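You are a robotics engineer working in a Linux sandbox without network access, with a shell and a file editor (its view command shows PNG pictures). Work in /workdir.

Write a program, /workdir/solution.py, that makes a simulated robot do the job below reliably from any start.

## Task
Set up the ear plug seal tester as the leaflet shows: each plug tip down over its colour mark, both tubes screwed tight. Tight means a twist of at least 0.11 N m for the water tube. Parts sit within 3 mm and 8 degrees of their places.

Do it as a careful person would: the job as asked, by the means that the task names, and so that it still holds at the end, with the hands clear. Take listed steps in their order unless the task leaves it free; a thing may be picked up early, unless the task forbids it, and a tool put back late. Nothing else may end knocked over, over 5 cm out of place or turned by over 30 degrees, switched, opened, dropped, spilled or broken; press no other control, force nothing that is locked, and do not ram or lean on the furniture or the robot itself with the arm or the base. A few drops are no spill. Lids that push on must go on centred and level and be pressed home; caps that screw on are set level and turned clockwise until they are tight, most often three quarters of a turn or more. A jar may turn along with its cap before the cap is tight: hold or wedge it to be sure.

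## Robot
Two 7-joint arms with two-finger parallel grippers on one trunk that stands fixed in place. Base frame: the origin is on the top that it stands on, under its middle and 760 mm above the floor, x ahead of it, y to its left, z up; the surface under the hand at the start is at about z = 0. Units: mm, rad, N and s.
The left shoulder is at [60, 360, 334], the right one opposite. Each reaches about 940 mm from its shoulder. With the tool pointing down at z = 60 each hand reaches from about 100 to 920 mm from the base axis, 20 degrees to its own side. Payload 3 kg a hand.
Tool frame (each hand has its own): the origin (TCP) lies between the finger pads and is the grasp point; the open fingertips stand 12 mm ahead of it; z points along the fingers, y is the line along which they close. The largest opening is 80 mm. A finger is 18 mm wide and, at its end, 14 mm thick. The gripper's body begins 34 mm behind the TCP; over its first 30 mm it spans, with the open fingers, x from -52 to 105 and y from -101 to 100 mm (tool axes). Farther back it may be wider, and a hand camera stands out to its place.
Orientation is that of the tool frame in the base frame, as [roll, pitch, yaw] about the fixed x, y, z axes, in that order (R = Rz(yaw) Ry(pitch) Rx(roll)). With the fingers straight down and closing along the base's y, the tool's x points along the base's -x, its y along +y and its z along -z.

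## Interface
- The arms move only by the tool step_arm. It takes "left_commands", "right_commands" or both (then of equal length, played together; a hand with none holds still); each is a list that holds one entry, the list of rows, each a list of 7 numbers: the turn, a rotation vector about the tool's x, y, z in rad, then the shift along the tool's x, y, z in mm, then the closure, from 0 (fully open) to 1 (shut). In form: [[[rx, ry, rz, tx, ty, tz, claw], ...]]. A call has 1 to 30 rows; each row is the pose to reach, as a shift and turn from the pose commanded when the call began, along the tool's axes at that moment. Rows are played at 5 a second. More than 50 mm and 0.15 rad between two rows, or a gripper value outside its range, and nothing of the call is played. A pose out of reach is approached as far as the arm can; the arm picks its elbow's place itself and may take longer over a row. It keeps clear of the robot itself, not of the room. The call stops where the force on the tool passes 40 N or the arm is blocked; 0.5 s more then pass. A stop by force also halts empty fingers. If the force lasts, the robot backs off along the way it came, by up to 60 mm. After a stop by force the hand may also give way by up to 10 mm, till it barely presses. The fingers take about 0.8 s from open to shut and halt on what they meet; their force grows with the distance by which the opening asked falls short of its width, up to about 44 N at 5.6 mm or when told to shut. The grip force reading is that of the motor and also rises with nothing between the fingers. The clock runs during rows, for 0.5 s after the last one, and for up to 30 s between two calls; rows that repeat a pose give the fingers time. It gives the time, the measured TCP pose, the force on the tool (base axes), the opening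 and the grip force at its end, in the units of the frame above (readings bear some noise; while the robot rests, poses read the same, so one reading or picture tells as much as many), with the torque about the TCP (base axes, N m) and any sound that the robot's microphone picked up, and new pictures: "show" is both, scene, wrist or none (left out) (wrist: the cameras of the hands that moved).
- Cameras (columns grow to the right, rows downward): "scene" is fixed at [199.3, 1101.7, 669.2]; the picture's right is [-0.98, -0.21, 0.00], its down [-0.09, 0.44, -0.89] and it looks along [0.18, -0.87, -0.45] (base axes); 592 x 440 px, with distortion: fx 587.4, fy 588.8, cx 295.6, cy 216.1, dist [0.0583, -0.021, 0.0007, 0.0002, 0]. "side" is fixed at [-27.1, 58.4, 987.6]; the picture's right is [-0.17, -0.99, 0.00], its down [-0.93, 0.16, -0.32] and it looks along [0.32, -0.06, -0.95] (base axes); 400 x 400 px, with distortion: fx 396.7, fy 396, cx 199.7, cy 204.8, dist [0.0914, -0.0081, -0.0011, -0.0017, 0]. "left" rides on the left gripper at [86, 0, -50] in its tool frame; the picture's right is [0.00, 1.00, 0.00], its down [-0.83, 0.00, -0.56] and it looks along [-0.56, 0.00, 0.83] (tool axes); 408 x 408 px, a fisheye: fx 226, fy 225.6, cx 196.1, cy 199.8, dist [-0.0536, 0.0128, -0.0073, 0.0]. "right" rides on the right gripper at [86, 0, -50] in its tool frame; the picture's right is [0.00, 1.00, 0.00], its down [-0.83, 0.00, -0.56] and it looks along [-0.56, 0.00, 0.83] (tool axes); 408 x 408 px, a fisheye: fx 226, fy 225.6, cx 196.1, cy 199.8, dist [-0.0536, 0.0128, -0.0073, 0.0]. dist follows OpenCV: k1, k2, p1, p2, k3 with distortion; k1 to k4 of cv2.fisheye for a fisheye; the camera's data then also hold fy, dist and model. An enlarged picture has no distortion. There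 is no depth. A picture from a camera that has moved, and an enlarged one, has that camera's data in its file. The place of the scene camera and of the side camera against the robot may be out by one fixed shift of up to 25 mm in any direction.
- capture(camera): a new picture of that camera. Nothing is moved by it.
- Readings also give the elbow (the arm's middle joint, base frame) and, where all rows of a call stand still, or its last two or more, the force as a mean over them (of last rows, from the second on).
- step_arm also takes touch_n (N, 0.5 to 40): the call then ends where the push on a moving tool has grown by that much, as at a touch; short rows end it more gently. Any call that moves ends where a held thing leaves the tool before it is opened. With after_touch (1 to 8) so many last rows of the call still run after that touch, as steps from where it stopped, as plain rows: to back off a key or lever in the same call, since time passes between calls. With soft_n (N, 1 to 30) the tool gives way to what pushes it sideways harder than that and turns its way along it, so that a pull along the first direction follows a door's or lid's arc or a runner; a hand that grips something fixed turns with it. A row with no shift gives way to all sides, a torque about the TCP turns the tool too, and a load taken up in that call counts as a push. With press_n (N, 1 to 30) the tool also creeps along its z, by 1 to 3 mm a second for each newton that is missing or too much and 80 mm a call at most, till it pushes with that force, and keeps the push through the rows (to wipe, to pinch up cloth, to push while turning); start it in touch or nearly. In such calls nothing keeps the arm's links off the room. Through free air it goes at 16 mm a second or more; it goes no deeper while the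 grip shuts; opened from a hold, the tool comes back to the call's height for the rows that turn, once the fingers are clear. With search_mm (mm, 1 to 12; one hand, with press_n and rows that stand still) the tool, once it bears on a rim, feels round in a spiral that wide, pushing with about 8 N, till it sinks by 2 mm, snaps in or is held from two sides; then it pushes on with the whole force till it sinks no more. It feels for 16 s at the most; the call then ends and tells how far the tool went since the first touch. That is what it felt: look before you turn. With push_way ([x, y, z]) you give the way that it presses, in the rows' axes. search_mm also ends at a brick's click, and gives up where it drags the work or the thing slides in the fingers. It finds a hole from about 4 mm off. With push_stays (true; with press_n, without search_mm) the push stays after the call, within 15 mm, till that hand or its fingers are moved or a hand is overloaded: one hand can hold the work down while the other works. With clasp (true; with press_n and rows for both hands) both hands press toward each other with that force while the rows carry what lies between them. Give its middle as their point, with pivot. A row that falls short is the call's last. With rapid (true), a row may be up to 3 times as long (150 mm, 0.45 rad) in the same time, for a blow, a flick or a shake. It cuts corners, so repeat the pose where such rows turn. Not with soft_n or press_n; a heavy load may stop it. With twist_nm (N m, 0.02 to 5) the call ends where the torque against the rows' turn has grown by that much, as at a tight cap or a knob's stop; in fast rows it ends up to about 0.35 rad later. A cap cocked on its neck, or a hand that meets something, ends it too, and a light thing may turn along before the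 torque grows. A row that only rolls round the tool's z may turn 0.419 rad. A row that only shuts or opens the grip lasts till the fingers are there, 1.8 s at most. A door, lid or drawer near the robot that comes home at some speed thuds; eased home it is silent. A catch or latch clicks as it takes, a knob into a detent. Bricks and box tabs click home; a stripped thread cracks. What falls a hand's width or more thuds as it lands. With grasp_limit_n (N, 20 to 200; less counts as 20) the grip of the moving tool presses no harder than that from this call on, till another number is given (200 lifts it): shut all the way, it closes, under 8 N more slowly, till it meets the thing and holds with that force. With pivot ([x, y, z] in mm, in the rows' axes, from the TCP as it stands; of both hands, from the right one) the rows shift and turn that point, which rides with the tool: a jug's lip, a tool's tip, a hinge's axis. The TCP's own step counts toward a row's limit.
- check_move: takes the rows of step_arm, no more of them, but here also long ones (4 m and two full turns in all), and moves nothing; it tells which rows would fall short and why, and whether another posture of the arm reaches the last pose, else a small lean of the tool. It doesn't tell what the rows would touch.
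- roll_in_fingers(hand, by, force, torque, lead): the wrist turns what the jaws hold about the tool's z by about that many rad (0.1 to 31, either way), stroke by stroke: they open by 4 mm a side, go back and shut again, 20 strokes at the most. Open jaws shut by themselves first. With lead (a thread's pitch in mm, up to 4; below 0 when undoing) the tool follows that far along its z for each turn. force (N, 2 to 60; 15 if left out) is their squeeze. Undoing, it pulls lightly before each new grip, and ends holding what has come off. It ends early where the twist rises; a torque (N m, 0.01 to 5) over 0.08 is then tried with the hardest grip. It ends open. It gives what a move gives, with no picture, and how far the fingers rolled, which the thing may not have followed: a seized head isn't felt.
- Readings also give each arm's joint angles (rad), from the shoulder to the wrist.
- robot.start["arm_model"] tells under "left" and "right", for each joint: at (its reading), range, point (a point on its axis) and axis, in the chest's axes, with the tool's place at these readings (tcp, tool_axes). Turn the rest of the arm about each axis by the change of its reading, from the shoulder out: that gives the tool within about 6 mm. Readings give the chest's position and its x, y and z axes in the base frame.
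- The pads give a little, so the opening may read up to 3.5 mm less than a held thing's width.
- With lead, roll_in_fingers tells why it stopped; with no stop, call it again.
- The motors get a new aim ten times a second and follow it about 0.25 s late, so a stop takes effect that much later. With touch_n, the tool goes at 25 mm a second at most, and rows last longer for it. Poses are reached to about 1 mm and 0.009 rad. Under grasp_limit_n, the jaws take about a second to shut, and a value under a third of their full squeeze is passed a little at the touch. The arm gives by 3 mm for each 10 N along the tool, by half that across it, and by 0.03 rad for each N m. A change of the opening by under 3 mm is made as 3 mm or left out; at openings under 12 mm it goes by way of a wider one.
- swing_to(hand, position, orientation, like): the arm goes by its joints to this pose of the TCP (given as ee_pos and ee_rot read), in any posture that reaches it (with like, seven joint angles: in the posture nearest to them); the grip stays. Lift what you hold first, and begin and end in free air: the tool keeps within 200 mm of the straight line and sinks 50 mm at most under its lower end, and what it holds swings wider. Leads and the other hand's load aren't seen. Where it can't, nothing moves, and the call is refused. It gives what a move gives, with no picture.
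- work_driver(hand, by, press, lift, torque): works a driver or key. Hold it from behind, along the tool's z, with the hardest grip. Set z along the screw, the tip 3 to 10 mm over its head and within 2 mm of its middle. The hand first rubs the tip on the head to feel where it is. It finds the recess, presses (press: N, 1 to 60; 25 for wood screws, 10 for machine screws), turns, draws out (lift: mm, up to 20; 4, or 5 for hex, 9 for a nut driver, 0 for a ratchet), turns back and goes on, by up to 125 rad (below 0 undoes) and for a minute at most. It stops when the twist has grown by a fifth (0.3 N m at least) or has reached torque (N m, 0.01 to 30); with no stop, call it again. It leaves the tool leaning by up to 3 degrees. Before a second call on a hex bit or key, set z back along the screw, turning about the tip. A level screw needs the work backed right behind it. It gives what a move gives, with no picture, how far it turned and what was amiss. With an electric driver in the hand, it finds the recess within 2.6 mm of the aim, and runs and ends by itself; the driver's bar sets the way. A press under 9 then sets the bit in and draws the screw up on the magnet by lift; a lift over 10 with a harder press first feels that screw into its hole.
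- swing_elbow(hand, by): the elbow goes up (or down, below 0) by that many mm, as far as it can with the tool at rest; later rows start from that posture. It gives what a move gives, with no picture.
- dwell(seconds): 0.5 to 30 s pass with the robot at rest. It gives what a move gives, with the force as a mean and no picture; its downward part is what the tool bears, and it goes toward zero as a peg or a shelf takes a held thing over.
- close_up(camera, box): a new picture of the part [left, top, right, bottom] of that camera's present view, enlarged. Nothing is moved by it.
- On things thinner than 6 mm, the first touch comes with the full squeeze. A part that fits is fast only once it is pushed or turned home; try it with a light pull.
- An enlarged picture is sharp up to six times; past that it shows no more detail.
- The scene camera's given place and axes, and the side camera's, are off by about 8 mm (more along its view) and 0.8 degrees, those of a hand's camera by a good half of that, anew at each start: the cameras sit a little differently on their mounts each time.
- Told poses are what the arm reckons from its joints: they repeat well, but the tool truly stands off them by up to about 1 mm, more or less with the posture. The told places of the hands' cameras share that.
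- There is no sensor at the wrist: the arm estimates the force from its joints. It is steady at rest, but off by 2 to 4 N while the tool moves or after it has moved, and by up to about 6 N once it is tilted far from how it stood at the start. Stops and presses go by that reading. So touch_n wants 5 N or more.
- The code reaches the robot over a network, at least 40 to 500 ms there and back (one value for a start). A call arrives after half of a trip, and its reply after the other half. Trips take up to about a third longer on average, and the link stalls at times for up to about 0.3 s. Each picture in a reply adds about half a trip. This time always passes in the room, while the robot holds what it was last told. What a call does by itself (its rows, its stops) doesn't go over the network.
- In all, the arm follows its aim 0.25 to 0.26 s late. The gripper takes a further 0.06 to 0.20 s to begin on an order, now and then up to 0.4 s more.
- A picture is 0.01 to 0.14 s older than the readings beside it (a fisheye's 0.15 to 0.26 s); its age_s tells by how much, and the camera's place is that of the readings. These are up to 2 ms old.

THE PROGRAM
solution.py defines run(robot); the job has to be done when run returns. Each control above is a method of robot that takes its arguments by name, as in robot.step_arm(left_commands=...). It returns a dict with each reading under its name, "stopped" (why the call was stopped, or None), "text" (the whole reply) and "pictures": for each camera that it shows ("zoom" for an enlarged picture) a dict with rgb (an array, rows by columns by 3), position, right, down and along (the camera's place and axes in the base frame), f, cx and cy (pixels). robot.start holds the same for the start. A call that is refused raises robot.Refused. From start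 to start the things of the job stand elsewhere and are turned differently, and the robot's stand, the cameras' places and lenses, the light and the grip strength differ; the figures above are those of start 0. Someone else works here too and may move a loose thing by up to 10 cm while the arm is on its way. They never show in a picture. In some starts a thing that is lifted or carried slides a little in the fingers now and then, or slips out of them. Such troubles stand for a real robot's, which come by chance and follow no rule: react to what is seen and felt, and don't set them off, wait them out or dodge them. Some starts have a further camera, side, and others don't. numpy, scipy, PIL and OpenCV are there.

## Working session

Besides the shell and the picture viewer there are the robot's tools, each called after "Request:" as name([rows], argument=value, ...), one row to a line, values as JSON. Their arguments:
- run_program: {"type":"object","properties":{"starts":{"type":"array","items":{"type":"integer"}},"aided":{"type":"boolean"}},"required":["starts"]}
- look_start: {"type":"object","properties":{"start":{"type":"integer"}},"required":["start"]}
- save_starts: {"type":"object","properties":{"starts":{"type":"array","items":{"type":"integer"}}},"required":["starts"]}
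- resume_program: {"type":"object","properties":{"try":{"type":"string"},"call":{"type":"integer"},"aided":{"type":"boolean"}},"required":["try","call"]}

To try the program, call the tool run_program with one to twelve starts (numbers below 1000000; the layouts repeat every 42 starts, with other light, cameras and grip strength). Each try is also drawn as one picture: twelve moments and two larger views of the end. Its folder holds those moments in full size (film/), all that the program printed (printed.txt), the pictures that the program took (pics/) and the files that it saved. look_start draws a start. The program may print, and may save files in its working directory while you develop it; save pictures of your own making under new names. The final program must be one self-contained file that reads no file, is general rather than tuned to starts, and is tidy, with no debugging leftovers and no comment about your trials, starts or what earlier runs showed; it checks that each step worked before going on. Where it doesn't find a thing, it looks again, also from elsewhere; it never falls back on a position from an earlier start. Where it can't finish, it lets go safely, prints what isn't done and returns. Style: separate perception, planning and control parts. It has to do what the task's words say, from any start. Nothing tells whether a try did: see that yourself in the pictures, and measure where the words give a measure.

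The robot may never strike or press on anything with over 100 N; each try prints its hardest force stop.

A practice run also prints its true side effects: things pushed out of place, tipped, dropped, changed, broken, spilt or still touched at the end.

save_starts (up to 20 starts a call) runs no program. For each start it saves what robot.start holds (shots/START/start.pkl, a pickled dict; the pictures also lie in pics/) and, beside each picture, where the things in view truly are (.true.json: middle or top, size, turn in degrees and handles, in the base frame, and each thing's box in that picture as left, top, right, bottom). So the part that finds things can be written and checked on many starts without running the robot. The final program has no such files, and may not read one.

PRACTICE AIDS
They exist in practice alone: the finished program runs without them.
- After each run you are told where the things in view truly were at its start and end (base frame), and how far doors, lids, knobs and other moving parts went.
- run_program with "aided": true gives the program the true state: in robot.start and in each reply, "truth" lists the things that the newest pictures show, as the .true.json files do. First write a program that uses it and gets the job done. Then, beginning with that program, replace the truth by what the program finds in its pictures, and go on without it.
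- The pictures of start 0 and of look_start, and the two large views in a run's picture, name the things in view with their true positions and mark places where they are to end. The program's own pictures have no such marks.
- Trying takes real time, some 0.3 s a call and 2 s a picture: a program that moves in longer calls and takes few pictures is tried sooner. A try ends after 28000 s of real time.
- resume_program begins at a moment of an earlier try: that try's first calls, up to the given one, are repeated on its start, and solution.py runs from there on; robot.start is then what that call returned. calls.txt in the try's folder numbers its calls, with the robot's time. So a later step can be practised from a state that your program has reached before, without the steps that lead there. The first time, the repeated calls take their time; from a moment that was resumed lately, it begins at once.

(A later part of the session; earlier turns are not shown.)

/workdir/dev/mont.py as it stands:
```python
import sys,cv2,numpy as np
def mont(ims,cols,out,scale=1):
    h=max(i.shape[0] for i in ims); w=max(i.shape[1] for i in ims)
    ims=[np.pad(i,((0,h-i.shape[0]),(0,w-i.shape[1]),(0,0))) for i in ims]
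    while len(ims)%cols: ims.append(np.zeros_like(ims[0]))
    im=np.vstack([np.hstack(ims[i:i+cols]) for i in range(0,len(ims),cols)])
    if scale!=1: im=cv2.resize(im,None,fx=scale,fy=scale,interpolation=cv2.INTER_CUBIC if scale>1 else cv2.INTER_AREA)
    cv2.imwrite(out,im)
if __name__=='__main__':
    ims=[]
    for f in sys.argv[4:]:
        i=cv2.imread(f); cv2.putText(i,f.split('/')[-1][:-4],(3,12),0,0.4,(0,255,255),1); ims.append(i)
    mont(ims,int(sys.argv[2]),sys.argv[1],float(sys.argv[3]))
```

```bash
cd /workdir/dev; python3 lg.py 041_start266005 | head -130 | tail -70; cat ../runs/041_start266005/printed.txt | head -30; cat lib.py lg.py tail.py
```

```text
199 320 r press_n: 8 [297.5 34.3 101.3] [-1.9 -4.0 8.2] [0.05 0.04 0.1] 24.5 q7 -1.28
203 324 tester deck [297.4 -0.2 76.7] t0 r0.57 | err [-0.6 -0.2 -0.3] t0 #71 yaw -0.1
204 324 seat canal [297.2 34.1 81.7] t0 r0.76 | err [-0.8 -0.9 -0.3] t0 #72
204 324 PLAN right canal final lean -0 [0. 0. 33.3] open 44 cost 0.2/1.5 cpu 0
209 331 loc canal [416. -25.8 24.] t0 r0.81 | err [0. 0.2 -0.] t0 #73
211 334 loc canal [416.1 -25.8 23.8] t0 r0.75 | err [0.1 0.2 -0.2] t0 #74
211 334 PLAN right canal final lean -0 [0. 0. 33.3] open 44 cost -1.0/0.3 cpu 0
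215 341 r grip: 30 [415.9 -26.1 41.5] [-0.5 -1.7 0.8] [0.2 -0.2 0.19] 23.5 q7 0.16
220 347 tester deck [297.3 -0.4 76.8] t0 r0.53 | err [-0.7 -0.4 -0.2] t0 #75 yaw -0.2
221 347 held canal [297.3 -33.7 137.6] t0 r0.49 | err [-0.7 0.3 -0.4] t0 #76
224 352 tester deck [297.3 -0. 76.9] t0 r0.44 | err [-0.7 -0. -0.1] t0 #77 yaw -0.1
225 352 held canal [297.3 -34.4 111.9] t0 r0.59 | err [-0.7 0.6 -0.1] t0 #78
227 357 r touch_n: 6 [297.4 -33.6 99.7] [0.6 -1.9 1.5] [0.26 0.0 0.02] 23.5 q7 -0.37 [row 14: TOUCH]
228 359 r press_n: 8 [297.5 -33.5 99.7] [-0.6 -3.7 6.8] [0.25 0.0 0.03] 23.5 q7 -0.37
232 364 tester deck [297.2 0.2 76.9] t0 r0.52 | err [0.2 0.2 -0.1] t0 #79 yaw -0.2
233 364 seat canal [297. -33.7 82.2] t2 r0.60 | err [-0. -0.7 0.2] t0 #80
233 364 PLAN right yellow plug final lean -0 [0. 0. 31.5] open 24 cost 0.2/0.2 cpu 2
238 373 loc yellow plug [440.1 -237.3 24.] t0 r0.69 | err [0.1 -0.3 0.] t0 #81
240 376 loc yellow plug [440.2 -237.3 24.] t0 r0.57 | err [0.2 -0.3 0.] t0 #82
240 376 PLAN right yellow plug final lean -0 [0. 0. 31.5] open 24 cost -1.0/0.1 cpu 0
244 383 r grip: 30 [439.8 -237.8 40.8] [0.7 -0.7 0.4] [0.13 0.08 0.08] 4.2 q7 1.06
247 389 swing r [361.2 -34.9 152.7] [0.4 -1.0 0.4] [0.21 0.01 0.02] 0.0 q7 -0.06 [heard: thud stopped: the held thing left the tool]
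247 389 SETBACK the yellow plug slipped out of the fingers
252 396 tester deck [297.4 -0. 76.9] t0 r0.60 | err [0.4 -0. -0.1] t0 #83 yaw -0.2
253 396 seat canal [297.6 -33.6 81.8] t0 r0.76 | err [0.6 -0.6 -0.2] t0 #84
256 400 tester deck [297.2 0.4 76.9] t0 r0.65 | err [0.2 0.4 -0.1] t0 #85 yaw -0.2
257 400 seat yellow plug [298.7 34.3 96.4] t8 r0.00 | err [-66.3 59.3 81.4] t79 #86
258 400 loc yellow plug [299. 37.4 83.8] t79 r0.38 | err [-66. 62.4 68.8] t79 #87
262 408 tester deck [298. 0.6 77.] t0 r0.63 | err [1. 0.6 -0.] t0 #88 yaw 0.0
263 408 seat yellow plug [293.5 33.3 107.4] t9 r0.00 | err [-71.5 58.3 92.4] t79 #89
292 424 SURVEY 4/4 cpu 8
292 424 SETBACK no yellow plug was found within reach
295 464 tester deck [297.4 0.1 76.9] t0 r0.60 | err [0.4 0.1 -0.1] t0 #114 yaw -0.1
296 464 seat canal [297.7 -33.5 81.8] t0 r0.77 | err [0.7 -0.5 -0.2] t0 #115
299 467 tester deck [297.1 0.4 76.9] t0 r0.65 | err [0.1 0.4 -0.1] t0 #116 yaw -0.1
300 467 seat yellow plug [297.7 34.4 97.9] t8 r0.00 | err [-67.3 59.4 82.9] t79 #117
301 467 loc yellow plug [293.9 33.5 103.5] t38 r0.00 | err [-71.1 58.5 88.5] t79 #118
305 475 tester deck [297.8 0.4 76.9] t0 r0.62 | err [0.8 0.4 -0.1] t0 #119 yaw -0.0
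306 475 seat yellow plug [293.6 34.9 107.] t4 r0.00 | err [-71.4 59.9 92.] t79 #120
335 491 SURVEY 4/4 cpu 9
335 491 SETBACK no yellow plug was found within reach
338 532 tester deck [297.3 0.2 76.9] t0 r0.65 | err [0.3 0.2 -0.1] t0 #145 yaw -0.1
339 532 seat canal [297.5 -33.5 81.8] t0 r0.79 | err [0.5 -0.5 -0.2] t0 #146
342 535 tester deck [297.2 0.3 76.9] t0 r0.63 | err [0.2 0.3 -0.1] t0 #147 yaw -0.1
343 535 seat yellow plug [293. 35.4 107.3] t5 r0.00 | err [-72. 60.4 92.3] t79 #148
344 535 loc yellow plug [290.3 33.4 110.] t38 r0.00 | err [-74.7 58.4 95.] t79 #149
348 543 tester deck [297.7 0.4 77.] t0 r0.63 | err [0.7 0.4 -0.] t0 #150 yaw 0.0
349 543 seat yellow plug [293.4 33. 107.] t10 r0.00 | err [-71.6 58. 92.] t79 #151
378 559 SURVEY 4/4 cpu 10
378 559 SETBACK no yellow plug was found within reach
381 600 tester deck [297.3 0.4 76.9] t0 r0.65 | err [0.3 0.4 -0.1] t0 #176 yaw -0.1
382 600 seat canal [297.6 -33.2 81.9] t0 r0.80 | err [0.6 -0.2 -0.1] t0 #177
385 603 tester deck [297.5 -0.1 77.] t0 r0.62 | err [0.5 -0.1 -0.] t0 #178 yaw -0.1
386 603 seat yellow plug [298.1 34.3 97.6] t9 r0.00 | err [-66.9 59.3 82.6] t79 #179
387 603 loc yellow plug [296.1 34.2 98.3] t35 r0.00 | err [-68.9 59.2 83.3] t79 #180
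391 612 tester deck [297.8 0.2 77.] t0 r0.64 | err [0.8 0.2 -0.] t0 #181 yaw -0.0
392 612 seat yellow plug [293.5 33. 107.3] t9 r0.00 | err [-71.5 58. 92.3] t79 #182
423 630 SURVEY 4/4 cpu 11
423 630 SETBACK no yellow plug was found within reach
426 670 tester deck [297.5 0. 76.9] t0 r0.64 | err [0.5 0. -0.1] t0 #209 yaw -0.1
427 670 seat canal [297.7 -33.6 81.9] t0 r0.78 | err [0.7 -0.6 -0.1] t0 #210
430 674 tester deck [297.5 0.2 76.9] t0 r0.63 | err [0.5 0.2 -0.1] t0 #211 yaw -0.1
431 674 seat yellow plug [293.1 35.4 107.5] t5 r0.00 | err [-71.9 60.4 92.5] t79 #212
432 674 loc yellow plug [290.2 33.4 110.8] t38 r0.00 | err [-74.8 58.4 95.8] t79 #213
436 682 tester deck [297.7 0.6 77.] t0 r0.63 | err [0.7 0.6 -0.] t0 #214 yaw -0.1
437 682 seat yellow plug [293.6 34.7 106.8] t7 r0.00 | err [-71.4 59.7 91.8] t79 #215
467 699 SURVEY 4/4 cpu 9
467 699 SETBACK no yellow plug was found within reach
470 739 tester deck [297.6 0.1 76.9] t0 r0.66 | err [0.6 0.1 -0.1] t0 #241 yaw -0.2
471 739 seat canal [297.6 -33.5 82.] t0 r0.78 | err [0.6 -0.5 0.] t0 #242
Setback: the yellow plug slipped out of the fingers.
Setback: no yellow plug was found within reach.
Setback: no yellow plug was found within reach.
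Setback: no yellow plug was found within reach.
Setback: no yellow plug was found within reach.
Setback: no yellow plug was found within reach.
Setback: no yellow plug was found within reach.
Setback: no yellow plug was found within reach.
Setback: no yellow plug was found within reach.
Setback: no yellow plug was found within reach.
Setback: no yellow plug was found within reach.
Setback: no yellow plug was found within reach.
Setback: no yellow plug was found within reach.
Setback: no yellow plug was found within reach.
Setback: no yellow plug was found within reach.
Setback: no yellow plug was found within reach.
Not fitted: yellow plug, black plug, water tube, water tube.
t 1412 wall 2820 pics 558
import glob,pickle,os,time,sys
for _f in sorted(glob.glob('/workdir/dev/src/*.py')): exec(compile(open(_f).read(),_f,'exec'))
np.set_printoptions(precision=2,suppress=True,linewidth=170)
cv2.setNumThreads(1)
from mont import mont
def draw(pic,items,k=1,txt=''):
    im=cv2.resize(np.ascontiguousarray(pic.rgb[:,:,::-1]),None,fx=k,fy=k,interpolation=cv2.INTER_CUBIC)
    for n,p in enumerate(items):
        m=Match(p.shape,p.pose,pic,0.7); tr=m.trust(m.errors(p.pose))/np.maximum(m.plain,1e-3)
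        for u,t in zip((pic.project(apply(p.pose,m.points))+0.5)*k-0.5,tr): cv2.circle(im,(int(u[0]*16),int(u[1]*16)),16,(0,255,0) if t>0.3 else (0,0,255),-1,cv2.LINE_AA,4)
    for i,t in enumerate(txt.split('\n')): cv2.putText(im,t,(3,16+18*i),0,0.6,(0,255,255),1,cv2.LINE_AA)
    return im
def mk(e,mount=MOUNT):
    p=e['pic']; return Picture(p['rgb'],e['tool']@mount,p['f'],(p['cx'],p['cy']),[s.moved(e['tool']) for s in hand_solids(e['gap'])[:5]])
def tilt(p): return np.degrees(angle_between(p.axis,Z))
SHP={s.name:s for s in [STAND,CUP,CANAL,TUBE,DECK,*PLUGS.values()]}
def load(run): return pickle.load(open(glob.glob(f'/workdir/runs/{run}/log.pkl')[0],'rb'))
def pic(e): return Picture(cv2.imdecode(e['rgb'],1),e['pose'],e['f'],e['c'],[Solid(*b) for b in e['blinds']],e.get('cast',0))
def show(run,idx,cols=4,scale=1,out='../tmp/a.png'):
    L=load(run); mont([draw(pic(L[i]),[Part(SHP[f[1]],f[2]) for f in L[i]['fits']],1,f'{i} '+' '.join('%s %.2f'%(f[0],f[3]) for f in L[i]['fits'])) for i in idx],cols,out,scale)
import sys,re,glob
run=sys.argv[1]; a=int(sys.argv[2]) if len(sys.argv)>2 else 0; b=int(sys.argv[3]) if len(sys.argv)>3 else 10**9; pat=sys.argv[4] if len(sys.argv)>4 else ''
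for f in sorted(glob.glob(f'/workdir/runs/{run}/log.txt')):
    L=open(f).read().split('\n'); out=[]
    for l in L:
        if ' SURVEY ' in l and pat!='all':
            while out and ' loc ' in out[-1]: out.pop()
        out.append(l)
    print('==',f.split('/')[-2])
    for l in out:
        m=re.match(r'\d+',l)
        if m and not a<=int(m.group())<=b: continue
        if pat and pat!='all' and not re.search(pat,l): continue
        l=re.sub(r"[',{}]",'',l); l=re.sub(r' +',' ',l).replace('[ ','[').replace(' ]',']').replace(' []','').replace('step_ ','').replace('stopped in ','').replace('the torque grew by the amount asked','TWIST').replace('grasp_limit_n','grip').replace('water ','').replace('drip ','').replace('ear canal','canal')
        if l: print(l[:200])


# ---------------- dev logging ----------------
import pickle, time, traceback
np.set_printoptions(precision=1, suppress=True, linewidth=200)
LOG, LINES, STATE = [], [], {'t': 0, 'truth': []}
TN = {'drip cup': 'drip cup', 'ear canal': 'model ear canal', 'yellow plug': 'test ear plug', 'black plug': 'test ear plug', 'deck': 'tester deck', 'water tube': 'water tube', 'stand': 'tester stand'}
def say(*a): LINES.append('%d %.0f ' % (STATE.get('n', 0), STATE['t']) + ' '.join(str(x) for x in a))
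def desc(p):
    s = '%s %s t%.0f r%.2f' % (p.shape.name, p.middle, np.degrees(angle_between(p.axis, Z)), p.score)
    T = [t for t in STATE['truth'] if t['name'] == TN[p.shape.name]]
    if T:
        t = min(T, key=lambda t: norm(p.middle - t['centre'])); s += ' | err %s t%d' % (p.middle - t['centre'], t['tilt']) + (' y%d' % t['yaw']) * (p.shape is TUBE)
    return s + ' #%d' % (len(LOG) - 1)
def wrap(owner, name, after):
    f = owner[name] if isinstance(owner, dict) else getattr(owner, name)
    def g(*a, **k):
        t0 = time.process_time(); r = f(*a, **k); after(r, time.process_time() - t0, *a, **k); return r
    if isinstance(owner, dict): owner[name] = g
    else: setattr(owner, name, g)
def _call(r, dt, self, control, **k):
    STATE['n'] = STATE.get('n', 0) + 1; STATE['t'] = self.readings['t']
    if r.get('truth'): STATE['truth'] = r['truth']
    if control == 'check_move': return say('CHECK', r['text'][-170:].replace('\n', ' '))
    if control == 'dwell' and k['seconds'] == 0.5: return say('DWELL', r['left_torque'], r['right_torque'])
    side = k.get('hand') or ('left' if 'left_commands' in k else 'right')
    opts = {n: v for n, v in k.items() if n in ('touch_n', 'press_n', 'search_mm', 'twist_nm', 'grasp_limit_n')}
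    extra = [l.replace('the force on the tool changed by as much as was asked', 'TOUCH').replace(' (right hand)', '').replace(' (left hand)', '').split('; the commanded')[0][:110] for l in r['text'].split('\n') if not l.startswith(('t:', 'left_', 'right_', 'chest', 'head', 'stops so far')) and 'joints allow' not in l] if control != 'close_up' else []
    if extra or set(opts) - {'touch_n'} or opts.get('touch_n') == 6:
        say('  ', control[:5], side[0], opts, *[r[side + '_' + n] for n in ('ee_pos', 'wrist_force', 'torque', 'finger_gap')], 'q7 %.2f' % r[side + '_joint angles'][6], extra)
wrap(Link, 'call', _call)
def _look(r, dt, self, *a, **k):
    LOG.append(dict(rgb=cv2.imencode('.png', r.rgb)[1], pose=r.pose, f=r.focal, c=r.centre, blinds=[(b.pose, b.half, b.rounded) for b in r.blinds], tool=self.pose, truth=STATE['truth'], side=self.side, cast=r.cast, fits=[], call=STATE['n']))
    r.index = len(LOG) - 1
wrap(Arm, 'look', _look)
def noter(tag, arg):
    def f(r, dt, *a, **k):
        pics = a[arg] if isinstance(a[arg], list) else [a[arg]]
        LOG[pics[-1].index]['fits'].append((tag, r.shape.name, r.pose, r.score, a[0].pose, [p.index for p in pics], [p.pose for p in [Part(STAND, STATE['crew'].scene.bench)]])); say(tag, desc(r))
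    return f
wrap(globals(), 'locate', noter('loc', 1)); wrap(globals(), 'locate_held', noter('held', 1)); wrap(globals(), 'locate_seated', noter('seat', 1))
def _seek(r, dt, shape, poses, pics, *a, **k): STATE['seek'] = r
wrap(globals(), 'seek', _seek)
def _tester(r, dt, self, *a, **k):
    p = STATE['seek']; LOG[-1]['fits'].append(('tester', p.shape.name, p.pose, p.score, None, [len(LOG) - 1], None)); say('tester', desc(p), 'yaw %.1f' % np.degrees(to_step(self.crew.scene.stand)[2]))
wrap(Scout, 'look_at_tester', _tester)
wrap(Crew, '__init__', lambda r, dt, self, robot: STATE.update(crew=self))
wrap(Scout, 'calibrate', lambda r, dt, self, arm: say('cal', arm.side, r, spot(self.crew.scene.stand), (100 * arm.cast).round(), arm.dazzled))
wrap(Scout, 'survey', lambda r, dt, self, shapes, known: say('SURVEY %d/%d cpu %.0f' % (len(self.crew.scene.loose), len(shapes), dt)))
wrap(Fitter, 'plan', lambda r, dt, *a: say('PLAN', r[0].side, r[1].shape.name, 'final' if r[2].final else spot(r[2].goal), 'lean %.0f' % np.degrees(np.arctan2(-r[2].grip.pose[0, 2], -r[2].grip.pose[2, 2])), spot(r[2].grip.pose), 'open %.0f cost %.1f/%.1f cpu %.0f' % (r[2].pick.opening, r[2].pick.cost, r[2].cost, dt)))
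_sw = Arm.swing
def _swing(self, joints, pose=None):
    q0 = self.joints; o = STATE['crew'].other(self).joints
    try: r = _sw(self, joints, pose)
    except Refusal: say('REFUSED', self.side, q0.round(2).tolist(), joints.round(2).tolist(), o.round(2).tolist()); SW.append((self.side, q0, joints, o, None)); raise
    SW.append((self.side, q0, joints, o, self.joints))
    if np.abs(self.joints - joints)[[1, 3, 4, 5, 6]].max() > 0.3: say('QDIFF', joints.round(2).tolist(), self.joints.round(2).tolist())
    return r
Arm.swing = _swing; SW = []
wrap(Router, 'route', lambda r, dt, self, a, b, *k: r is None and (say('NOROUTE', a.round(2).tolist(), b.round(2).tolist(), self.link_clearance(np.array([a, b])), self.space.clearance(self.body, self.chain.tool(np.array([a, b]))))))
def _screw(r, dt, self, arm, grip):
    say('TWISTED', grip, '%.2f' % r)
wrap(Fitter, 'measure_twist', _screw)
_init = Setback.__init__
Setback.__init__ = lambda self, *a: (_init(self, *a), say('SETBACK', *a))[0]
_run = run
def run(robot):
    w = time.time()
    if 'left' not in robot.start['pictures'] or 'right' not in robot.start['pictures']: robot.start['pictures'] = {s: robot.capture(camera=s)['pictures'][s] for s in ('left', 'right')}
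    try: _run(robot)
    except Exception: say(traceback.format_exc()); print(traceback.format_exc()[-600:])
    finally:
        print('t %.0f wall %.0f pics %d' % (STATE['t'], time.time() - w, len(LOG)))
        open('log.txt', 'w').write('\n'.join(LINES) + '\n'); pickle.dump(SW, open('sw.pkl', 'wb')); pickle.dump(LOG, open('log.pkl', 'wb'))Exception ignored on flushing sys.stdout:
BrokenPipeError: [Errno 32] Broken pipe
```

```bash
cd /workdir/dev; cat src/50_plan.py src/30_scene.py
```

```text
CLUTTER = block((-300, 1000), (-800, 800), (0, 84))
TRANSIT_HEIGHT = 98.0
LEAST_STRAIN = 0.3
UPRIGHT_PRICE, LYING_PRICE, DAZZLED_PRICE = 2, 8, 10
SIGHT_LINE = Solid(shift([55, 0, -24]) @ turn(Y, 0.72), [35, 0, 0], spacing=7)


@dataclass(eq=False)
class Grip:
    """A way to hold a part: the tool's pose in the part's frame, the part's width there, and a cost."""
    pose: np.ndarray
    width: float
    cost: float

    @property
    def from_above(self):
        return self.pose[2, 2] < -0.999


def round_grips(shape, width, section, heights):
    """Grips across a round section of a part, from above and leaning to all degrees."""
    axis = np.outer(np.arange(*section, 0.5), Z)
    own, hand = Space(shape.solids, floor=-np.inf), hand_solids(width + 1)
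    leans, least = np.radians([14, 26, 36, 44, 52, 60, 75, 90, 108, 128, 140]), 4 if shape in PLUGS.values() else 8
    for lean, (rank, height), aside in itertools.product([0, *leans, *-leans], enumerate(heights), (0, 4, 7.5, 10.5)):
        pose = shift([aside * np.sign(lean), 0, height]) @ turn(Y, lean) @ DOWN
        on_pads = np.clip(8.5 - np.abs(apply(inverse(pose), axis) - 3 * Z).max(1), 0, 3).sum() / 2
        if (lean or not aside) and on_pads > least and own.clearance(hand, pose[None])[0] > 0.2:
            yield Grip(pose, width, 1.5 * abs(lean) + 0.5 * bool(lean) + 0.3 * rank + 0.03 * aside
                       + 2 * ramp(on_pads, 22, 11) + 7 * (on_pads < 11 or aside > 8))


def end_grips(shape):
    """Grips on both ends of a round part that lies on its side."""
    lying = lying_poses(shape)[0]
    for spin, aside in itertools.product((np.pi / 2, -np.pi / 2), (0, 4, -4, 7, -7)):
        tool = shift([0, aside, max(2 * shape.radius - 5, 13.5)]) @ DOWN @ turn(Z, spin)
        yield Grip(inverse(lying) @ tool, shape.height, 4.5 + 0.1 * aside ** 2 + 2 * (shape in PLUGS.values()))


def deck_grips():
    """Grips across the deck's width and, at a price, across one of its necks."""
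    for lean in np.radians([0, 14, -14, 26, -26, 38, -38]):
        raised = shift((12 * np.cos(lean) + 9 * abs(np.sin(lean)) + 1.4) * Z) @ turn(Y, lean) @ DOWN
        for y, spin in itertools.product((0, 22, -22), (np.pi / 2, -np.pi / 2)):
            yield Grip(shift(y * Y) @ turn(Z, spin) @ raised, 48, 3 * abs(lean) + 0.05 * abs(y))
        for centre, spin in itertools.product(SEATS, around(8)):
            yield Grip(shift([*centre, 10]) @ turn(Z, spin) @ raised, 28.3, 3 * abs(lean) + 3 + abs(np.sin(spin)))


SECTIONS = {CUP: [(36, (2, 40), (34, 39, 28, 10, 3))],
            TUBE: [(34, (18, 74), (61, 68, 32)), (38.8, (0, 16), (8, 3, -1))],
            CANAL: [(26, (20, 29.5), (33.3, 29, 25, 21)), (20, (1, 20), (6, 2))],
            **{plug: [(6.2, (20, 29.5), (31.5, 28, 33, 24)), (11.5, (4, 14), (11, 6))] for plug in PLUGS.values()}}


@functools.cache
def grips(shape):
    kinds = [deck_grips()] if shape is DECK else [end_grips(shape)] + [round_grips(shape, *s) for s in SECTIONS[shape]]
    return sorted(itertools.chain(*kinds), key=lambda grip: grip.cost)


@dataclass
class Approach:
    """A tool pose at a part, the opening that the fingers come or go with, and the posture that reaches it."""
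    pose: np.ndarray
    back: float
    opening: float
    joints: np.ndarray
    cost: float

    @property
    def near(self):
        """The pose from which the hand comes in along its fingers."""
        return self.pose @ shift(-self.back * Z)


@dataclass
class Plan:
    """How one arm takes a part and where it puts it: on its seat, or somewhere to be gripped anew."""
    grip: Grip
    pick: Approach
    goal: np.ndarray
    place: Approach
    final: bool
    cost: float

    @property
    def on_tester(self):
        return self.final or self.goal[2, 3] > SHOULDER


class Planner:
    """Plans how one arm takes a part and puts it down, shunning tool poses that have failed before.

    `admits` has the last word on whether the arm can get to a tool pose. `spins` are the turns about a round
    part's axis at which a grip is tried.
    """

    def __init__(self, part, chain, joints, space, shunned, admits, spins):
        self.part, self.chain, self.joints, self.space, self.shunned = part, chain, joints, space, shunned
        self.admits, self.spins, self.tool, self.memory = admits, spins, chain.tool(joints), {}

    def clear_poses(self, poses, back, openings):
        """Cost, opening and pose, for the tool poses that the hand can come into and be lifted out of.

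        Poses that have failed cost more. The one that the hand is about to reach costs less and needs less room.
        """
        at_hand = np.array([is_close(pose, self.tool, 70, 0.2) for pose in poses])
        for rank, opening in enumerate(openings):
            hand = hand_solids(opening)
            fits = self.space.clearance(hand, poses, 2.0) + 1.7 * at_hand > 1
            if fits.any() and opening <= 80:
                free = poses[fits]
                ways = [free @ shift(-d * Z) for d in (0, back / 2, back)] + [shift(h * Z) @ free for h in (25, 60)]
                gaps = self.space.clearance(hand, np.concatenate(ways), 8.0).reshape(len(ways), -1).min(0)
                costs = rank + ramp(gaps, 8, 1) + 0.8 * ramp(self.space.clearance([SIGHT_LINE], free), 16, 4)
                for pose, gap, cost, bonus in zip(free, gaps, costs, at_hand[fits]):
                    if gap + 1.7 * bonus > 1:
                        failures = sum(is_close(pose, other, 25, 0.6) for other in self.shunned)
                        yield cost + 2 * failures ** 2 - bonus, opening, pose

    def approach(self, poses, grip, openings, joints):
        """The best of the tool poses for a grip, with the fingers at one of the openings, or None."""
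        shape, poses = self.part.shape, poses[poses[..., 2, 2] < -0.45]
        if not len(poses):
            return None
        back = 27 - apply(inverse(grip.pose), shape.surface)[:, 2].min() if shape.is_round else 40
        router, best = Router(self.chain, self.space, []), None
        for cost, opening, pose in sorted(self.clear_poses(poses, back, openings), key=lambda option: option[0]):
            if best and cost + LEAST_STRAIN >= best.cost:
                break
            posture, strain = router.posture(pose, joints)
            if cost + strain < (best.cost if best else np.inf):
                lifted = (shift(80 * Z) @ pose @ shift(-d * Z) for d in (0, back))
                if all(router.can_slide(posture, top) for top in lifted) and self.admits(pose, opening):
                    best = Approach(pose, back, opening, posture, cost + strain)
        return best

    @remembered
    def pick(self, grip, skew):
        """Round parts are taken at any turn about their axis; one that is only to be laid down, also askew."""
        part, pose, spins = self.part, self.part.pose, [0]
        if part.shape.is_round:
            leaning = np.arctan2(part.axis[1], part.axis[0]) * (angle_between(part.axis, Z) > 0.15)
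            pose, spins = along(spot(pose), part.axis), leaning + self.spins
        poses = turn(Z, skew, spot(pose, spot(grip.pose) * Z)) @ pose @ turn(Z, spins) @ grip.pose
        width = grip.width / np.cos(skew) + 28 * abs(np.tan(skew))
        return self.approach(poses, grip, (width + 18, np.clip(80, width + 6, width + 8)), self.joints)

    def place(self, grip, goal, joints):
        poses = goal @ grip.pose
        poses = poses[self.space.clearance(hand_solids(grip.width - 1.5)[:4], poses, 2.0) > 0.3]
        return self.approach(poses, grip, [min(grip.width + 12, 80)], joints)

    def plan(self, goals, price, limit):
        """The cheapest plan under a limit that brings the part to one of the goals; price 0 is for its seat."""
        shape, best = self.part.shape, None
        skews = (0, 0.35, -0.35, 0.65, -0.65) if abs(self.part.axis[2]) < 0.3 and price >= LYING_PRICE else (0,)
        ways = [(price + grip.cost + 2 * bool(skew) + 2 * abs(skew), grip, skew)
                for grip in grips(shape) for skew in skews if price or grip.from_above or not shape.is_round]
        for cost, grip, skew in sorted(ways, key=lambda way: way[0]):
            if cost + 2 * LEAST_STRAIN >= limit:
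                break
            for goal in goals:
                pick = (goal[0] @ grip.pose)[2, 2] < -0.45 and self.pick(grip, skew)
                place = pick and cost + pick.cost + LEAST_STRAIN < limit and self.place(grip, goal, pick.joints)
                if place and cost + pick.cost + place.cost < limit:
                    limit = cost + pick.cost + place.cost
                    best = Plan(grip, pick, place.pose @ inverse(grip.pose), place, not price, limit)
        return best


def upright_goals(part, scene):
    """The roomiest place to either side of the stand."""
    space = Space([solid for solid in scene.solids(but=part) if solid is not scene.board[0]])
    for spots in scene.flat_spots():
        room = space.distances(spots + 5 * Z).min(0)
        if room.max() > 32:
            yield shift(spots[np.minimum(room, 60).argmax()]) @ turn(Z, around(24))


def lying_poses(shape):
    """A round shape lying over the origin with its top toward x, rolled either way."""
    poses = turn(Y, np.radians(shape.lying_tilt)) @ turn(Z, [0, np.pi]) @ shift(-shape.middle)
    return shift(-lowest(shape.solids, poses[0]) * Z) @ poses


@functools.cache
def righting_hand(shape):
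    """The room that the hand needs to take a shape, lying over the origin, so that it can be stood up."""
    upright = shift(SHOULDER * Z * (shape in PLUGS.values()))
    for grip, lying in itertools.product(grips(shape), lying_poses(shape)):
        hand = hand_solids(grip.width + 18)
        if min(lowest(hand, pose @ grip.pose) for pose in (lying, upright)) > 1.5:
            return [solid.moved(lying @ grip.pose) for solid in hand]


def lying_goals(part, scene, headings, hand):
    """To either side of the stand, poses in which the part lies free at a new place, with room for a hand."""
    shape, lying = part.shape, lying_poses(part.shape)
    space = Space([solid.padded(6 * (solid is not scene.board[0])) for solid in scene.solids() + scene.awkward])
    room = [drum(shape.height / 2 + 20, (5, 80), spacing=20)] + hand
    for spots in scene.flat_spots():
        frames = shift(spots)[:, None] @ turn(Z, headings)
        free = space.clearance(room, frames.reshape(-1, 4, 4), 1.0).reshape(len(spots), -1) > 0
        best = np.minimum(free.mean(1), 0.7).argmax()
        if free.any():
            yield from (frames[best, free[best]] @ rest for rest in lying)


def goal_tiers(part, seat, scene):
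    """Where a part may go next, with a price; each goal is a set of poses that differ by a turn about the vertical.

    Best is its seat, then upright on the board (a plug in its canal), then lying with its top away from the robot.
    """
    shape, home = part.shape, scene.seated(seat).pose
    homes = home @ turn(Z, around(24 if shape.is_round else 2))
    yield 0, [homes]
    if not shape.is_round or (seat.thread and is_entered(part, seat, home)):
        return
    if shape in PLUGS.values():
        yield UPRIGHT_PRICE, [shift(rise * Z) @ homes for rise in (1.5, 4.5)]
    else:
        yield UPRIGHT_PRICE, upright_goals(part, scene)
    yield LYING_PRICE, lying_goals(part, scene, np.linspace(-0.8, 0.8, 7), righting_hand(shape))
    yield LYING_PRICE + 3, lying_goals(part, scene, np.linspace(-1.8, 1.8, 15), righting_hand(shape))
    yield LYING_PRICE + 9, lying_goals(part, scene, around(24), [])


def is_entered(part, seat, goal):
    """Whether a part stands in the opening of its seat, though perhaps not far in."""
    offset = spot(part.pose) - spot(goal)
    return norm(offset[:2]) < 4 and offset[2] < seat.depth and angle_between(part.axis, Z) < 0.2


def is_home(part, goal):
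    offset = part.middle - spot(goal, part.shape.middle)
    return part.is_sure and norm(offset) < 2.6 and angle_between(part.axis, goal[:3, 2]) < 0.11


def is_close(a, b, distance, angle):
    return bool(norm(spot(a) - spot(b)) < distance and np.sum(a[:3, :3] * b[:3, :3]) > 1 + 2 * np.cos(angle))


def over_goal(goal, held, tool):
    """The tool pose nearest to a given one that brings a part, held at a pose in the tool frame, to its goal."""
    now = tool @ held.pose
    if held.shape.is_round:
        return shift(spot(goal) - spot(now)) @ swing(now[:3, 2], goal[:3, 2], spot(now)) @ tool
    return goal @ turn(Z, np.pi * (goal[:3, 0] @ now[:3, 0] < 0)) @ inverse(held.pose)


def lowest(solids, pose):
    return min(apply(pose, solid.points())[:, 2].min() - solid.pad for solid in solids)


def raised(pose, body, least):
    """A tool pose lifted by at least so much, and till all that rides on the tool is over the clutter."""
    return shift(max(least, TRANSIT_HEIGHT - lowest(body, pose)) * Z) @ pose


def viewpoint(target, distance, yaw, tilt, aside):
    """The tool pose whose camera sees a target at a distance, and at an angle aside from its axis."""
    turned = turn(Z, yaw) @ DOWN @ turn(Y, tilt)
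    return shift(target - spot(turned @ MOUNT @ turn(X, aside), distance * Z)) @ turned


def furnishings():
    """Keep-out zones in the stand's frame: leaflet, mouse, laptop, tripod, phone, ear block and plug case."""
    laptop = turn(Z, 0.45)
    return [Solid(shift([244, 135, 124]) @ turn(Y, 0.524), [1, 211, 153], pad=3),
            block((252, 362), (-80, 350), (-9, 135)),
            Solid(shift([177, -401, 8]) @ turn(Z, 0.68), [40, 21, 9], pad=9),
            Solid(shift([313, -590, 36]) @ laptop, [125, 170, 45], pad=5),
            Solid(shift([203, -640, 155]) @ laptop, [25, 170, 165], pad=10),
            block((-93, 127), (-650, -535), (-9, 410), pad=10),
            block((-107, 113), (-710, -505), (-9, 31)),
            drum(80, (240, 410), (-44, -654), pad=10),
            block((-70, 6), (428, 540), (-9, 33), pad=2),
            block((-88, 24), (446, 522), (-9, 33), pad=2),
            drum(24, (-9, 32), (358, -136))]


BOARD_LEVEL = 9.0
BOARD = [block((-92, 148), (-350, 350), (-BOARD_LEVEL, 0)), block((-57, -31), (-260, -160), (0, 19)),
         block((64, 104), (171, 179), (0, 8)), block((64, 104), (281, 289), (0, 8))]
MAST = [block((-65, 62), (-50, 50), (0, 105)), block((-190, 5), (-35, 35), (0, 950), pad=10)]


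class Scene:
    """What is known of the bench: furnishings, stand, seats filled, loose parts, and places where a grip is awkward."""

    def __init__(self, stand):
        self.bench = self.stand = stand
        self.board = [solid.moved(stand) for solid in BOARD]
        self.room = [solid.moved(stand) for solid in furnishings()] + MAST
        self.loose, self.filled, self.awkward = [], [], []

    def seated(self, seat):
        return Part(seat.shape, self.stand @ seat.pose)

    def tester(self):
        return [Part(STAND, self.stand)] + [self.seated(seat) for seat in self.filled]

    def solids(self, but=None):
        return (self.room + self.board + [solid for part in self.tester() for solid in part.solids()]
                + [solid.padded(2) for part in self.loose if part is not but for solid in part.solids()])

    def level(self, points):
        """The height of the table, the board, the stand's plate or the deck under each point."""
        out = np.zeros(points.shape[:-1])
        for solid in [self.board[0]] + [part.solids()[0] for part in self.tester() if not part.shape.is_round]:
            over = (np.abs(solid.local(points)[..., :2]) < solid.half[:2]).all(-1)
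            out = np.where(over, spot(solid.pose)[2] + solid.half[2], out)
        return out

    def flat_spots(self):
        """For each side of the stand: places clear of the board's edge, the handiest first."""
        grid = np.mgrid[-35:250:25, 115:320:25, 0:1].reshape(3, -1).T
        for side in (1, -1):
            spots = apply(self.bench, grid[np.argsort(norm(grid - [50, 150, 0]))] * [1, side, 1])
            spots[:, 2] = self.level(spots)
            yield spots[np.ptp(self.level(spots[:, None] + 40 * heading(around(8))), axis=1) < 1]


def blinds_of(parts):
    """The solids by which some parts hide what is behind them."""
    return [solid.moved(part.pose) for part in parts for solid in part.shape.opaque]


def colour_cast(sightings):
    """A camera's colour cast, by the stand's grey plate, from pictures and the stand's pose in each."""
    plate = np.mgrid[-40:37:6, -88:89:8, 0:1].reshape(3, -1).T + PLATE_TOP * Z
    tones = np.concatenate([sample(p.tones(), p.project(apply(stand, plate))) for p, stand in sightings])
    return np.median(tones - tones[:, 1:2], axis=0)


def is_burnt_out(picture):
    return (picture.rgb.min(2) > 248).mean() > 0.1


def mark_colours(picture, stand):
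    """The colour of the mark by each of the stand's two stations."""
    marks = apply(stand, np.array([dots(2, PLATE_TOP, centre) for centre in MARKS]))
    first, second = sample(picture.colours()["yellow"], picture.project(marks)).mean(1)
    return ("yellow", "black") if first >= second else ("black", "yellow")


def candidates(shape, pictures, scene):
    """Parts of one shape that pictures from one place may show on the bench, the likeliest first."""
    grid = np.mgrid[-40:720:40, -600:601:40, 0:1].reshape(3, -1).T.astype(float)
    grid[:, 2] = scene.level(grid)
    middles = grid + 0.7 * shape.middle
    margins = np.array([np.minimum(uv := p.project(middles), p.size - uv).min(1) * p.shows(middles) for p in pictures])
    resting, known, guesses = resting_poses(shape, quick=True), scene.tester() + scene.loose, []
    for point, middle, margin, index in zip(grid, middles, margins.max(0), margins.argmax(0)):
        picture = pictures[index]
        if margin > 10 and all(picture.has_colour(colour, middle, 22 + 0.5 * shape.height) for colour in shape.colours):
            poses, scores = slide(shape, shift(point) @ resting, picture, 24)
            poses = poses[np.argsort(-scores)[:2]]
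            weight = credibility(Part(shape, poses[0]), picture, known)
            if weight > 0.3:
                guesses.append((weight * scores.max(), poses, picture))
    parts = []
    for _, poses, picture in sorted(guesses, key=lambda guess: -guess[0])[:10]:
        parts.append(best_fit(shape, poses, [picture]))
        parts[-1].score *= credibility(parts[-1], picture, known)
    parts.sort(key=lambda part: -part.score)
    return [part for i, part in enumerate(parts) if all(norm(part.middle - p.middle) > 20 for p in parts[:i])]


def steadied(part, eye, scene):
    """The nearest pose in which the part stands or lies flat, and is seen from the eye in the same place."""
    tilt, rests = angle_between(part.axis, Z), np.radians([0, part.shape.lying_tilt, 180])
    pose = turn(unit(np.cross(Z, part.axis)), rests[np.abs(rests - tilt).argmin()] - tilt, part.middle) @ part.pose
    ray = part.middle - eye
    return shift(ray * (scene.level(part.middle) - apply(pose, part.shape.surface)[:, 2].min()) / ray[2]) @ pose


def both_ways(shape, pose):
    """A pose and, for a cup, whose ends look much alike, the pose with its ends swapped."""
    return pose @ turn(X, [0, np.pi] if shape is CUP else [0], shape.middle)


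def end_signs(pose, picture):
    """How well a cup's ends suit a pose: by the edge of its floor and, if it stands, by its bright rim."""
    floor = Match(CUP_FLOOR, pose, picture, 0.6)
    ends = picture.project(apply(pose, np.r_[dots(18, 0, count=400), dots(18, 40, count=400)]))
    apart = norm(picture.project(apply(pose, floor.points))[:, None] - ends).min(1) > max(floor.reach, 2)
    paleness = picture.tones().min(2)
    rim, inside = (apply(pose, dots(radius, 40, count=64)) for radius in (17.3, 15.7))
    contrast = np.tanh((sample(paleness, picture.project(rim)) - sample(paleness, picture.project(inside))) / 0.04)
    return (floor.trust(floor.errors(pose))[apart].sum() / len(CUP_FLOOR.rims)
            + 0.5 * abs(pose[2, 2]) * np.mean(contrast * picture.shows(rim)) + 0.05 * pose[2, 2])


def locate(guess, pictures, scene, reach):
    """A loose part as the pictures show it, sought in all its attitudes within reach of a guess."""
    shape, resting = guess.shape, resting_poses(guess.shape)
    free = seek(shape, shift(guess.middle - spot(resting, shape.middle)) @ resting, pictures, reach, 4)
    free = likeliest([free, seek(shape, guess.pose[None], pictures, reach)])
    free = likeliest([free, seek(shape, both_ways(shape, free.pose), pictures, 3)])
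    flat = seek(shape, both_ways(shape, steadied(free, pictures[-1].eye, scene)), pictures, 8, doubt=LEVEL)
    perched = min(guess.surface()[:, 2].min(), free.surface()[:, 2].min()) > BOARD_LEVEL + PIN_TOP
    part = flat if flat.score > (1 if perched else 0.85) * free.score else free
    if shape is CUP:
        part.pose = max(both_ways(shape, part.pose), key=lambda pose: sum(end_signs(pose, p) for p in pictures))
    return part


def credibility(part, picture, known):
    """From 0 to 1: low for a part that is half hidden, is seen against a known part, or would stand inside one."""
    solids = [solid for other in known for solid in other.solids()]
    core = (part.surface() + part.middle) / 2
    if any(solid.distance(core).min() < -2 for solid in solids):
        return 0.0
    beyond = part.middle + 300 * unit(part.middle - picture.eye)
    backed = any(solid.cuts(picture.eye, beyond) for solid in solids)
    return (0.55 if backed else 1) * ramp(Match(part.shape, part.pose, picture, 1).share, 0.4, 0.9)


def is_distinct(part, other):
    """Whether two parts can be two things, and not one thing that is seen in two ways."""
    return min(norm(part.middle - other.middle), norm(spot(part.pose) - spot(other.pose))) > 20


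def locate_held(part, picture, tool):
    """A part in the fingers: most likely as it was gripped, but it may have slid over the pads or tipped."""
    stiff, free = (dict(doubt=np.array([0.02, tip, 0.05, 1.2, 0.6, 4]), axes=tool) for tip in (0.02, 0.3))
    slides = shift(np.mgrid[-12:13:1.5, 0:1, -6:14:1.5].reshape(3, -1).T @ tool[:3, :3].T)
    tips = turn(tool[:3, 1], np.linspace(-0.42, 0.42, 13), spot(tool, 6 * Z))
    stayed = best_fit(part.shape, [part.pose], [picture], **stiff)
    slid = seek(part.shape, slides @ part.pose, [picture], 0, 8, **stiff)
    tipped = seek(part.shape, tips @ part.pose, [picture], 9, 5, **free)
    moved = slid if slid.score > 0.9 * tipped.score else tipped
    found = stayed if stayed.score > 0.7 * moved.score else moved
    return trued(found, part, picture.eye, spot(tool)) if part.shape.is_round else found


def trued(found, expected, eye, grasp):
    """One picture tells a round part's distance and slight lean poorly; these are taken from how it was gripped."""
    pose, ray = found.pose, unit(found.middle - eye)
    if angle_between(found.axis, expected.axis) < 0.065:
        pose = swing(found.axis, expected.axis, found.middle) @ pose
    gripped = spot(expected.pose, spot(inverse(expected.pose), grasp) * Z)
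    depth = np.linalg.lstsq(np.c_[ray, pose[:3, 2]], gripped - spot(pose), rcond=0.2)[0][0]
    return Part(found.shape, shift(depth * ramp(abs(depth), 4, 2.5) * ray) @ pose, found.score)


def locate_seated(part, picture):
    """A part at its seat, where it may stand too high or askew."""
    leans = [np.eye(4)] + [turn(axis, 0.15, spot(part.pose)) for axis in heading(around(6))]
    poses = [shift(rise * Z) @ lean @ part.pose for rise in range(0, 20, 2) for lean in leans]
    options = dict(doubt=np.array([0.1, 0.1, 0.05, 1, 1, 3]))
    home = best_fit(part.shape, [part.pose], [picture], **options)
    other = likeliest([seek(part.shape, np.array(poses), [picture], 2, **options),
                       best_fit(part.shape, shift(np.outer([3, 6, 9], Z)) @ part.pose, [picture], **options)])
    return home if home.score > 0.85 * other.score else other
```

View /workdir/runs/041_start266005/film.png

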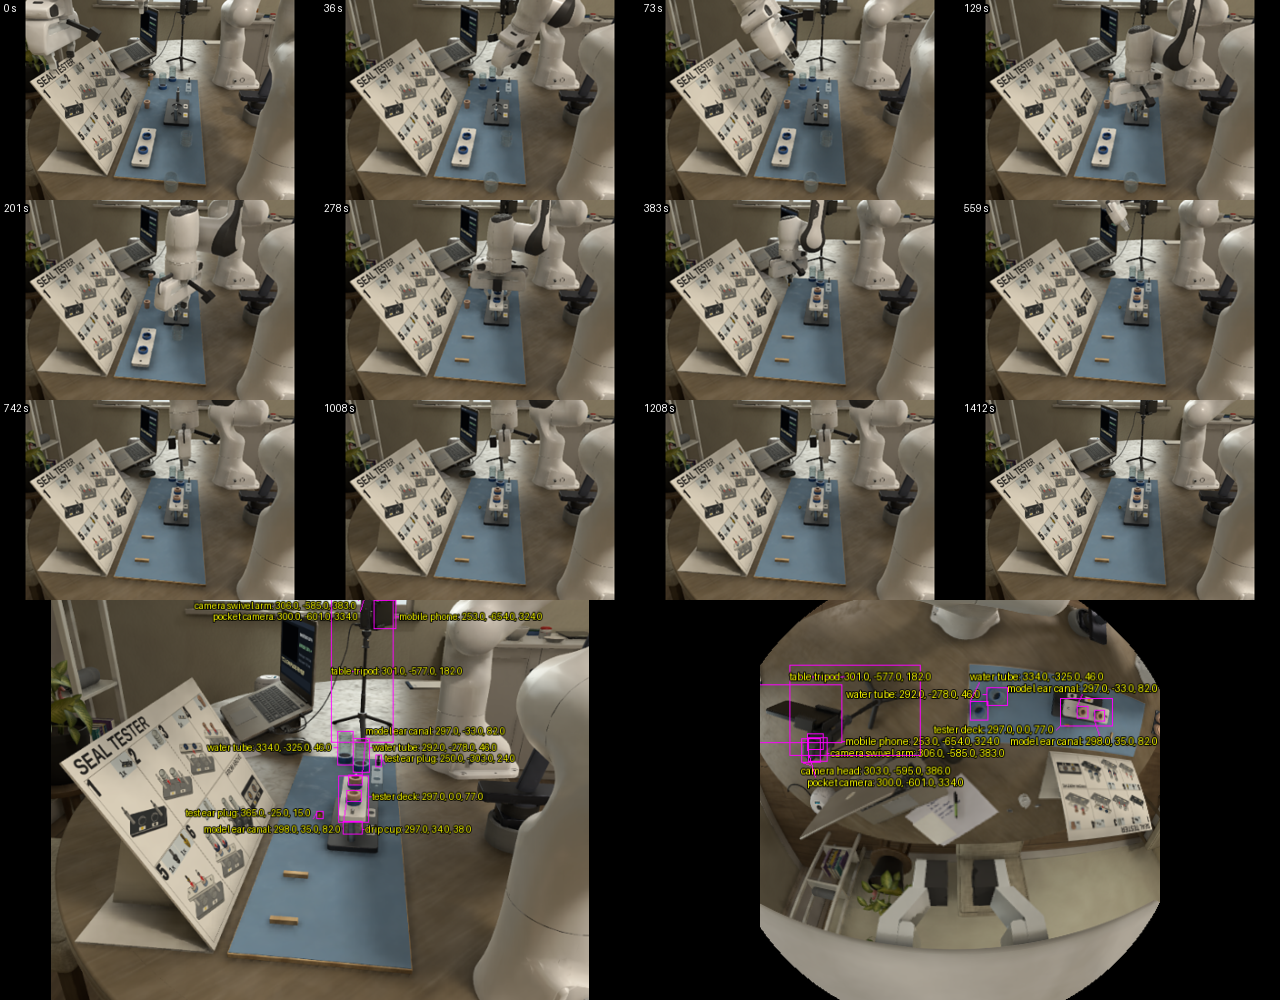

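```bash
cd /workdir/dev; python3 lg.py 041_start266005 263 292 all; cat t_drop.py; cat src/00_head.py | sed -n 1,99p
```

```text
== 041_start266005
263 408 seat yellow plug [293.5 33.3 107.4] t9 r0.00 | err [-71.5 58.3 92.4] t79 #89
264 408 loc yellow plug [290. 33.9 111.7] t38 r0.00 | err [-75. 58.9 96.7] t79 #90
276 413 loc yellow plug [364.8 -23.9 15.8] t79 r0.51 | err [-0.2 1.1 0.8] t79 #100
277 413 loc black plug [317.1 443.3 15.4] t21 r0.31 | err [-47.9 468.3 0.4] t79 #101
290 424 loc tube [333.8 -325. 45.9] t0 r0.54 | err [-0.2 0. -0.1] t0 y142 #111
291 424 loc tube [292. -277.8 46.] t0 r0.44 | err [0. 0.2 -0.] t0 y74 #112
292 424 loc black plug [249.9 -303.1 24.] t0 r0.60 | err [-0.1 -0.1 -0.] t0 #113
292 424 SURVEY 4/4 cpu 8
292 424 SETBACK no yellow plug was found within reach
from t_plan import *
def case(n):
    rng=np.random.default_rng(n); s=n%42; F=world(s); sc=F.scene; k=int(rng.integers(9)); seat=F.seats[k]
    for st in F.seats[:k+1]:
        ps=[p for p in sc.loose if p.shape is st.shape]
        if not ps: return None
        p=ps[0]; sc.loose.remove(p)
    sc.filled=F.seats[:k]; sh=seat.shape; sp=Space([x for x in sc.solids() if x is not sc.board[0]]+F.crew.arms[0].chain.pedestal()+F.crew.arms[1].chain.pedestal())
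    for _ in range(200):
        f=rng.choice([0,rng.random()]); c=(1-f)*p.middle+f*spot(sc.stand)+rng.normal(0,45,3); c[2]=sc.level(c)
        P=shift(c)@turn(Z,rng.uniform(-3.14,3.14))@(lying_poses(sh)[0] if sh.is_round else np.eye(4)); q=Part(sh,P)
        if np.ptp(sc.level(q.surface()))>1 and c[2]<5: continue
        if sp.distances(q.surface()).min()>-2: sc.loose.append(q); return F,q,seat
def job(n):
    c=case(n)
    if not c: return ''
    F,q,seat=c; d=f'{n} {q.shape.name} {(q.middle-spot(F.scene.stand)).round()} h{np.degrees(np.arctan2(q.axis[1],q.axis[0])):.0f}'
    try: arm,p,pl=F.plan([q],seat,F.crew.arms); F.scene.loose.remove(q); return d+' %.1f'%pl.cost+routes(F,arm,p,pl)
    except Setback: return d+' NONE'
if __name__=='__main__':
    for n in range(160): print(job(n),flush=True)
"""Sets up the ear plug seal tester: cups, deck, ear canals, plugs and water tubes, in that order.

Units are mm, rad, N and s. A pose is a 4 x 4 matrix in the base frame unless it is named otherwise.
"""
import collections
import functools
import heapq
import itertools
from dataclasses import dataclass

import cv2
import numpy as np
from numpy.lib.stride_tricks import sliding_window_view
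from scipy.optimize import least_squares
from scipy.spatial.transform import Rotation

# ======================================================================================
# Geometry
# ======================================================================================

X, Y, Z = np.eye(3)


def norm(v):
    return np.linalg.norm(v, axis=-1)


def unit(v):
    return v / np.maximum(norm(v), 1e-12)[..., None]


def turn(axis, angle, centre=(0.0, 0.0, 0.0)):
    """The pose (or poses, for many angles) that turns about an axis through a centre."""
    angle = np.asarray(angle, float)[..., None, None]
    cross = np.cross(np.eye(3), axis)
    out = np.tile(np.eye(4), angle.shape[:-2] + (1, 1))
    out[..., :3, :3] += np.sin(angle) * cross + (1 - np.cos(angle)) * (cross @ cross)
    out[..., :3, 3] = centre - out[..., :3, :3] @ centre
    return out


def shift(offset):
    offset = np.asarray(offset, float)
    out = np.tile(np.eye(4), offset.shape[:-1] + (1, 1))
    out[..., :3, 3] = offset
    return out


def from_step(step):
    """The pose given by a rotation vector and a shift, six numbers in all."""
    out = shift(step[3:6])
    out[:3, :3] = cv2.Rodrigues(np.array(step[:3], float))[0]
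    return out


def to_step(pose):
    return np.r_[Rotation.from_matrix(pose[:3, :3]).as_rotvec(), pose[:3, 3]]


def inverse(pose):
    return np.linalg.inv(pose)


def apply(pose, points):
    """Points (n, 3) carried by a pose, or by each of many poses."""
    return points @ np.swapaxes(pose[..., :3, :3], -1, -2) + pose[..., None, :3, 3]


def spot(pose, point=(0.0, 0.0, 0.0)):
    """Where one point of a posed frame lies."""
    return pose[..., :3, :3] @ np.asarray(point, float) + pose[..., :3, 3]


def angle_between(a, b):
    return np.arccos(np.clip(np.sum(unit(a) * unit(b), -1), -1, 1))


def swing(a, b, centre=(0.0, 0.0, 0.0)):
    """The least turn that takes direction a to direction b."""
    axis = np.cross(a, b)
    if norm(axis) < 1e-9:
        axis = np.cross(a, X if abs(a[0]) < 0.9 else Y)
    return turn(unit(axis), angle_between(a, b), centre)


def along(origin, axis):
    """A pose at an origin whose z is the given axis."""
    return shift(origin) @ swing(Z, unit(np.asarray(axis, float)))


def heading(angle):
    return np.stack([np.cos(angle), np.sin(angle), np.zeros_like(angle, float)], -1)


def around(count):
    return np.linspace(-np.pi, np.pi, count, endpoint=False)


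DOWN = turn(Y, np.pi)
```

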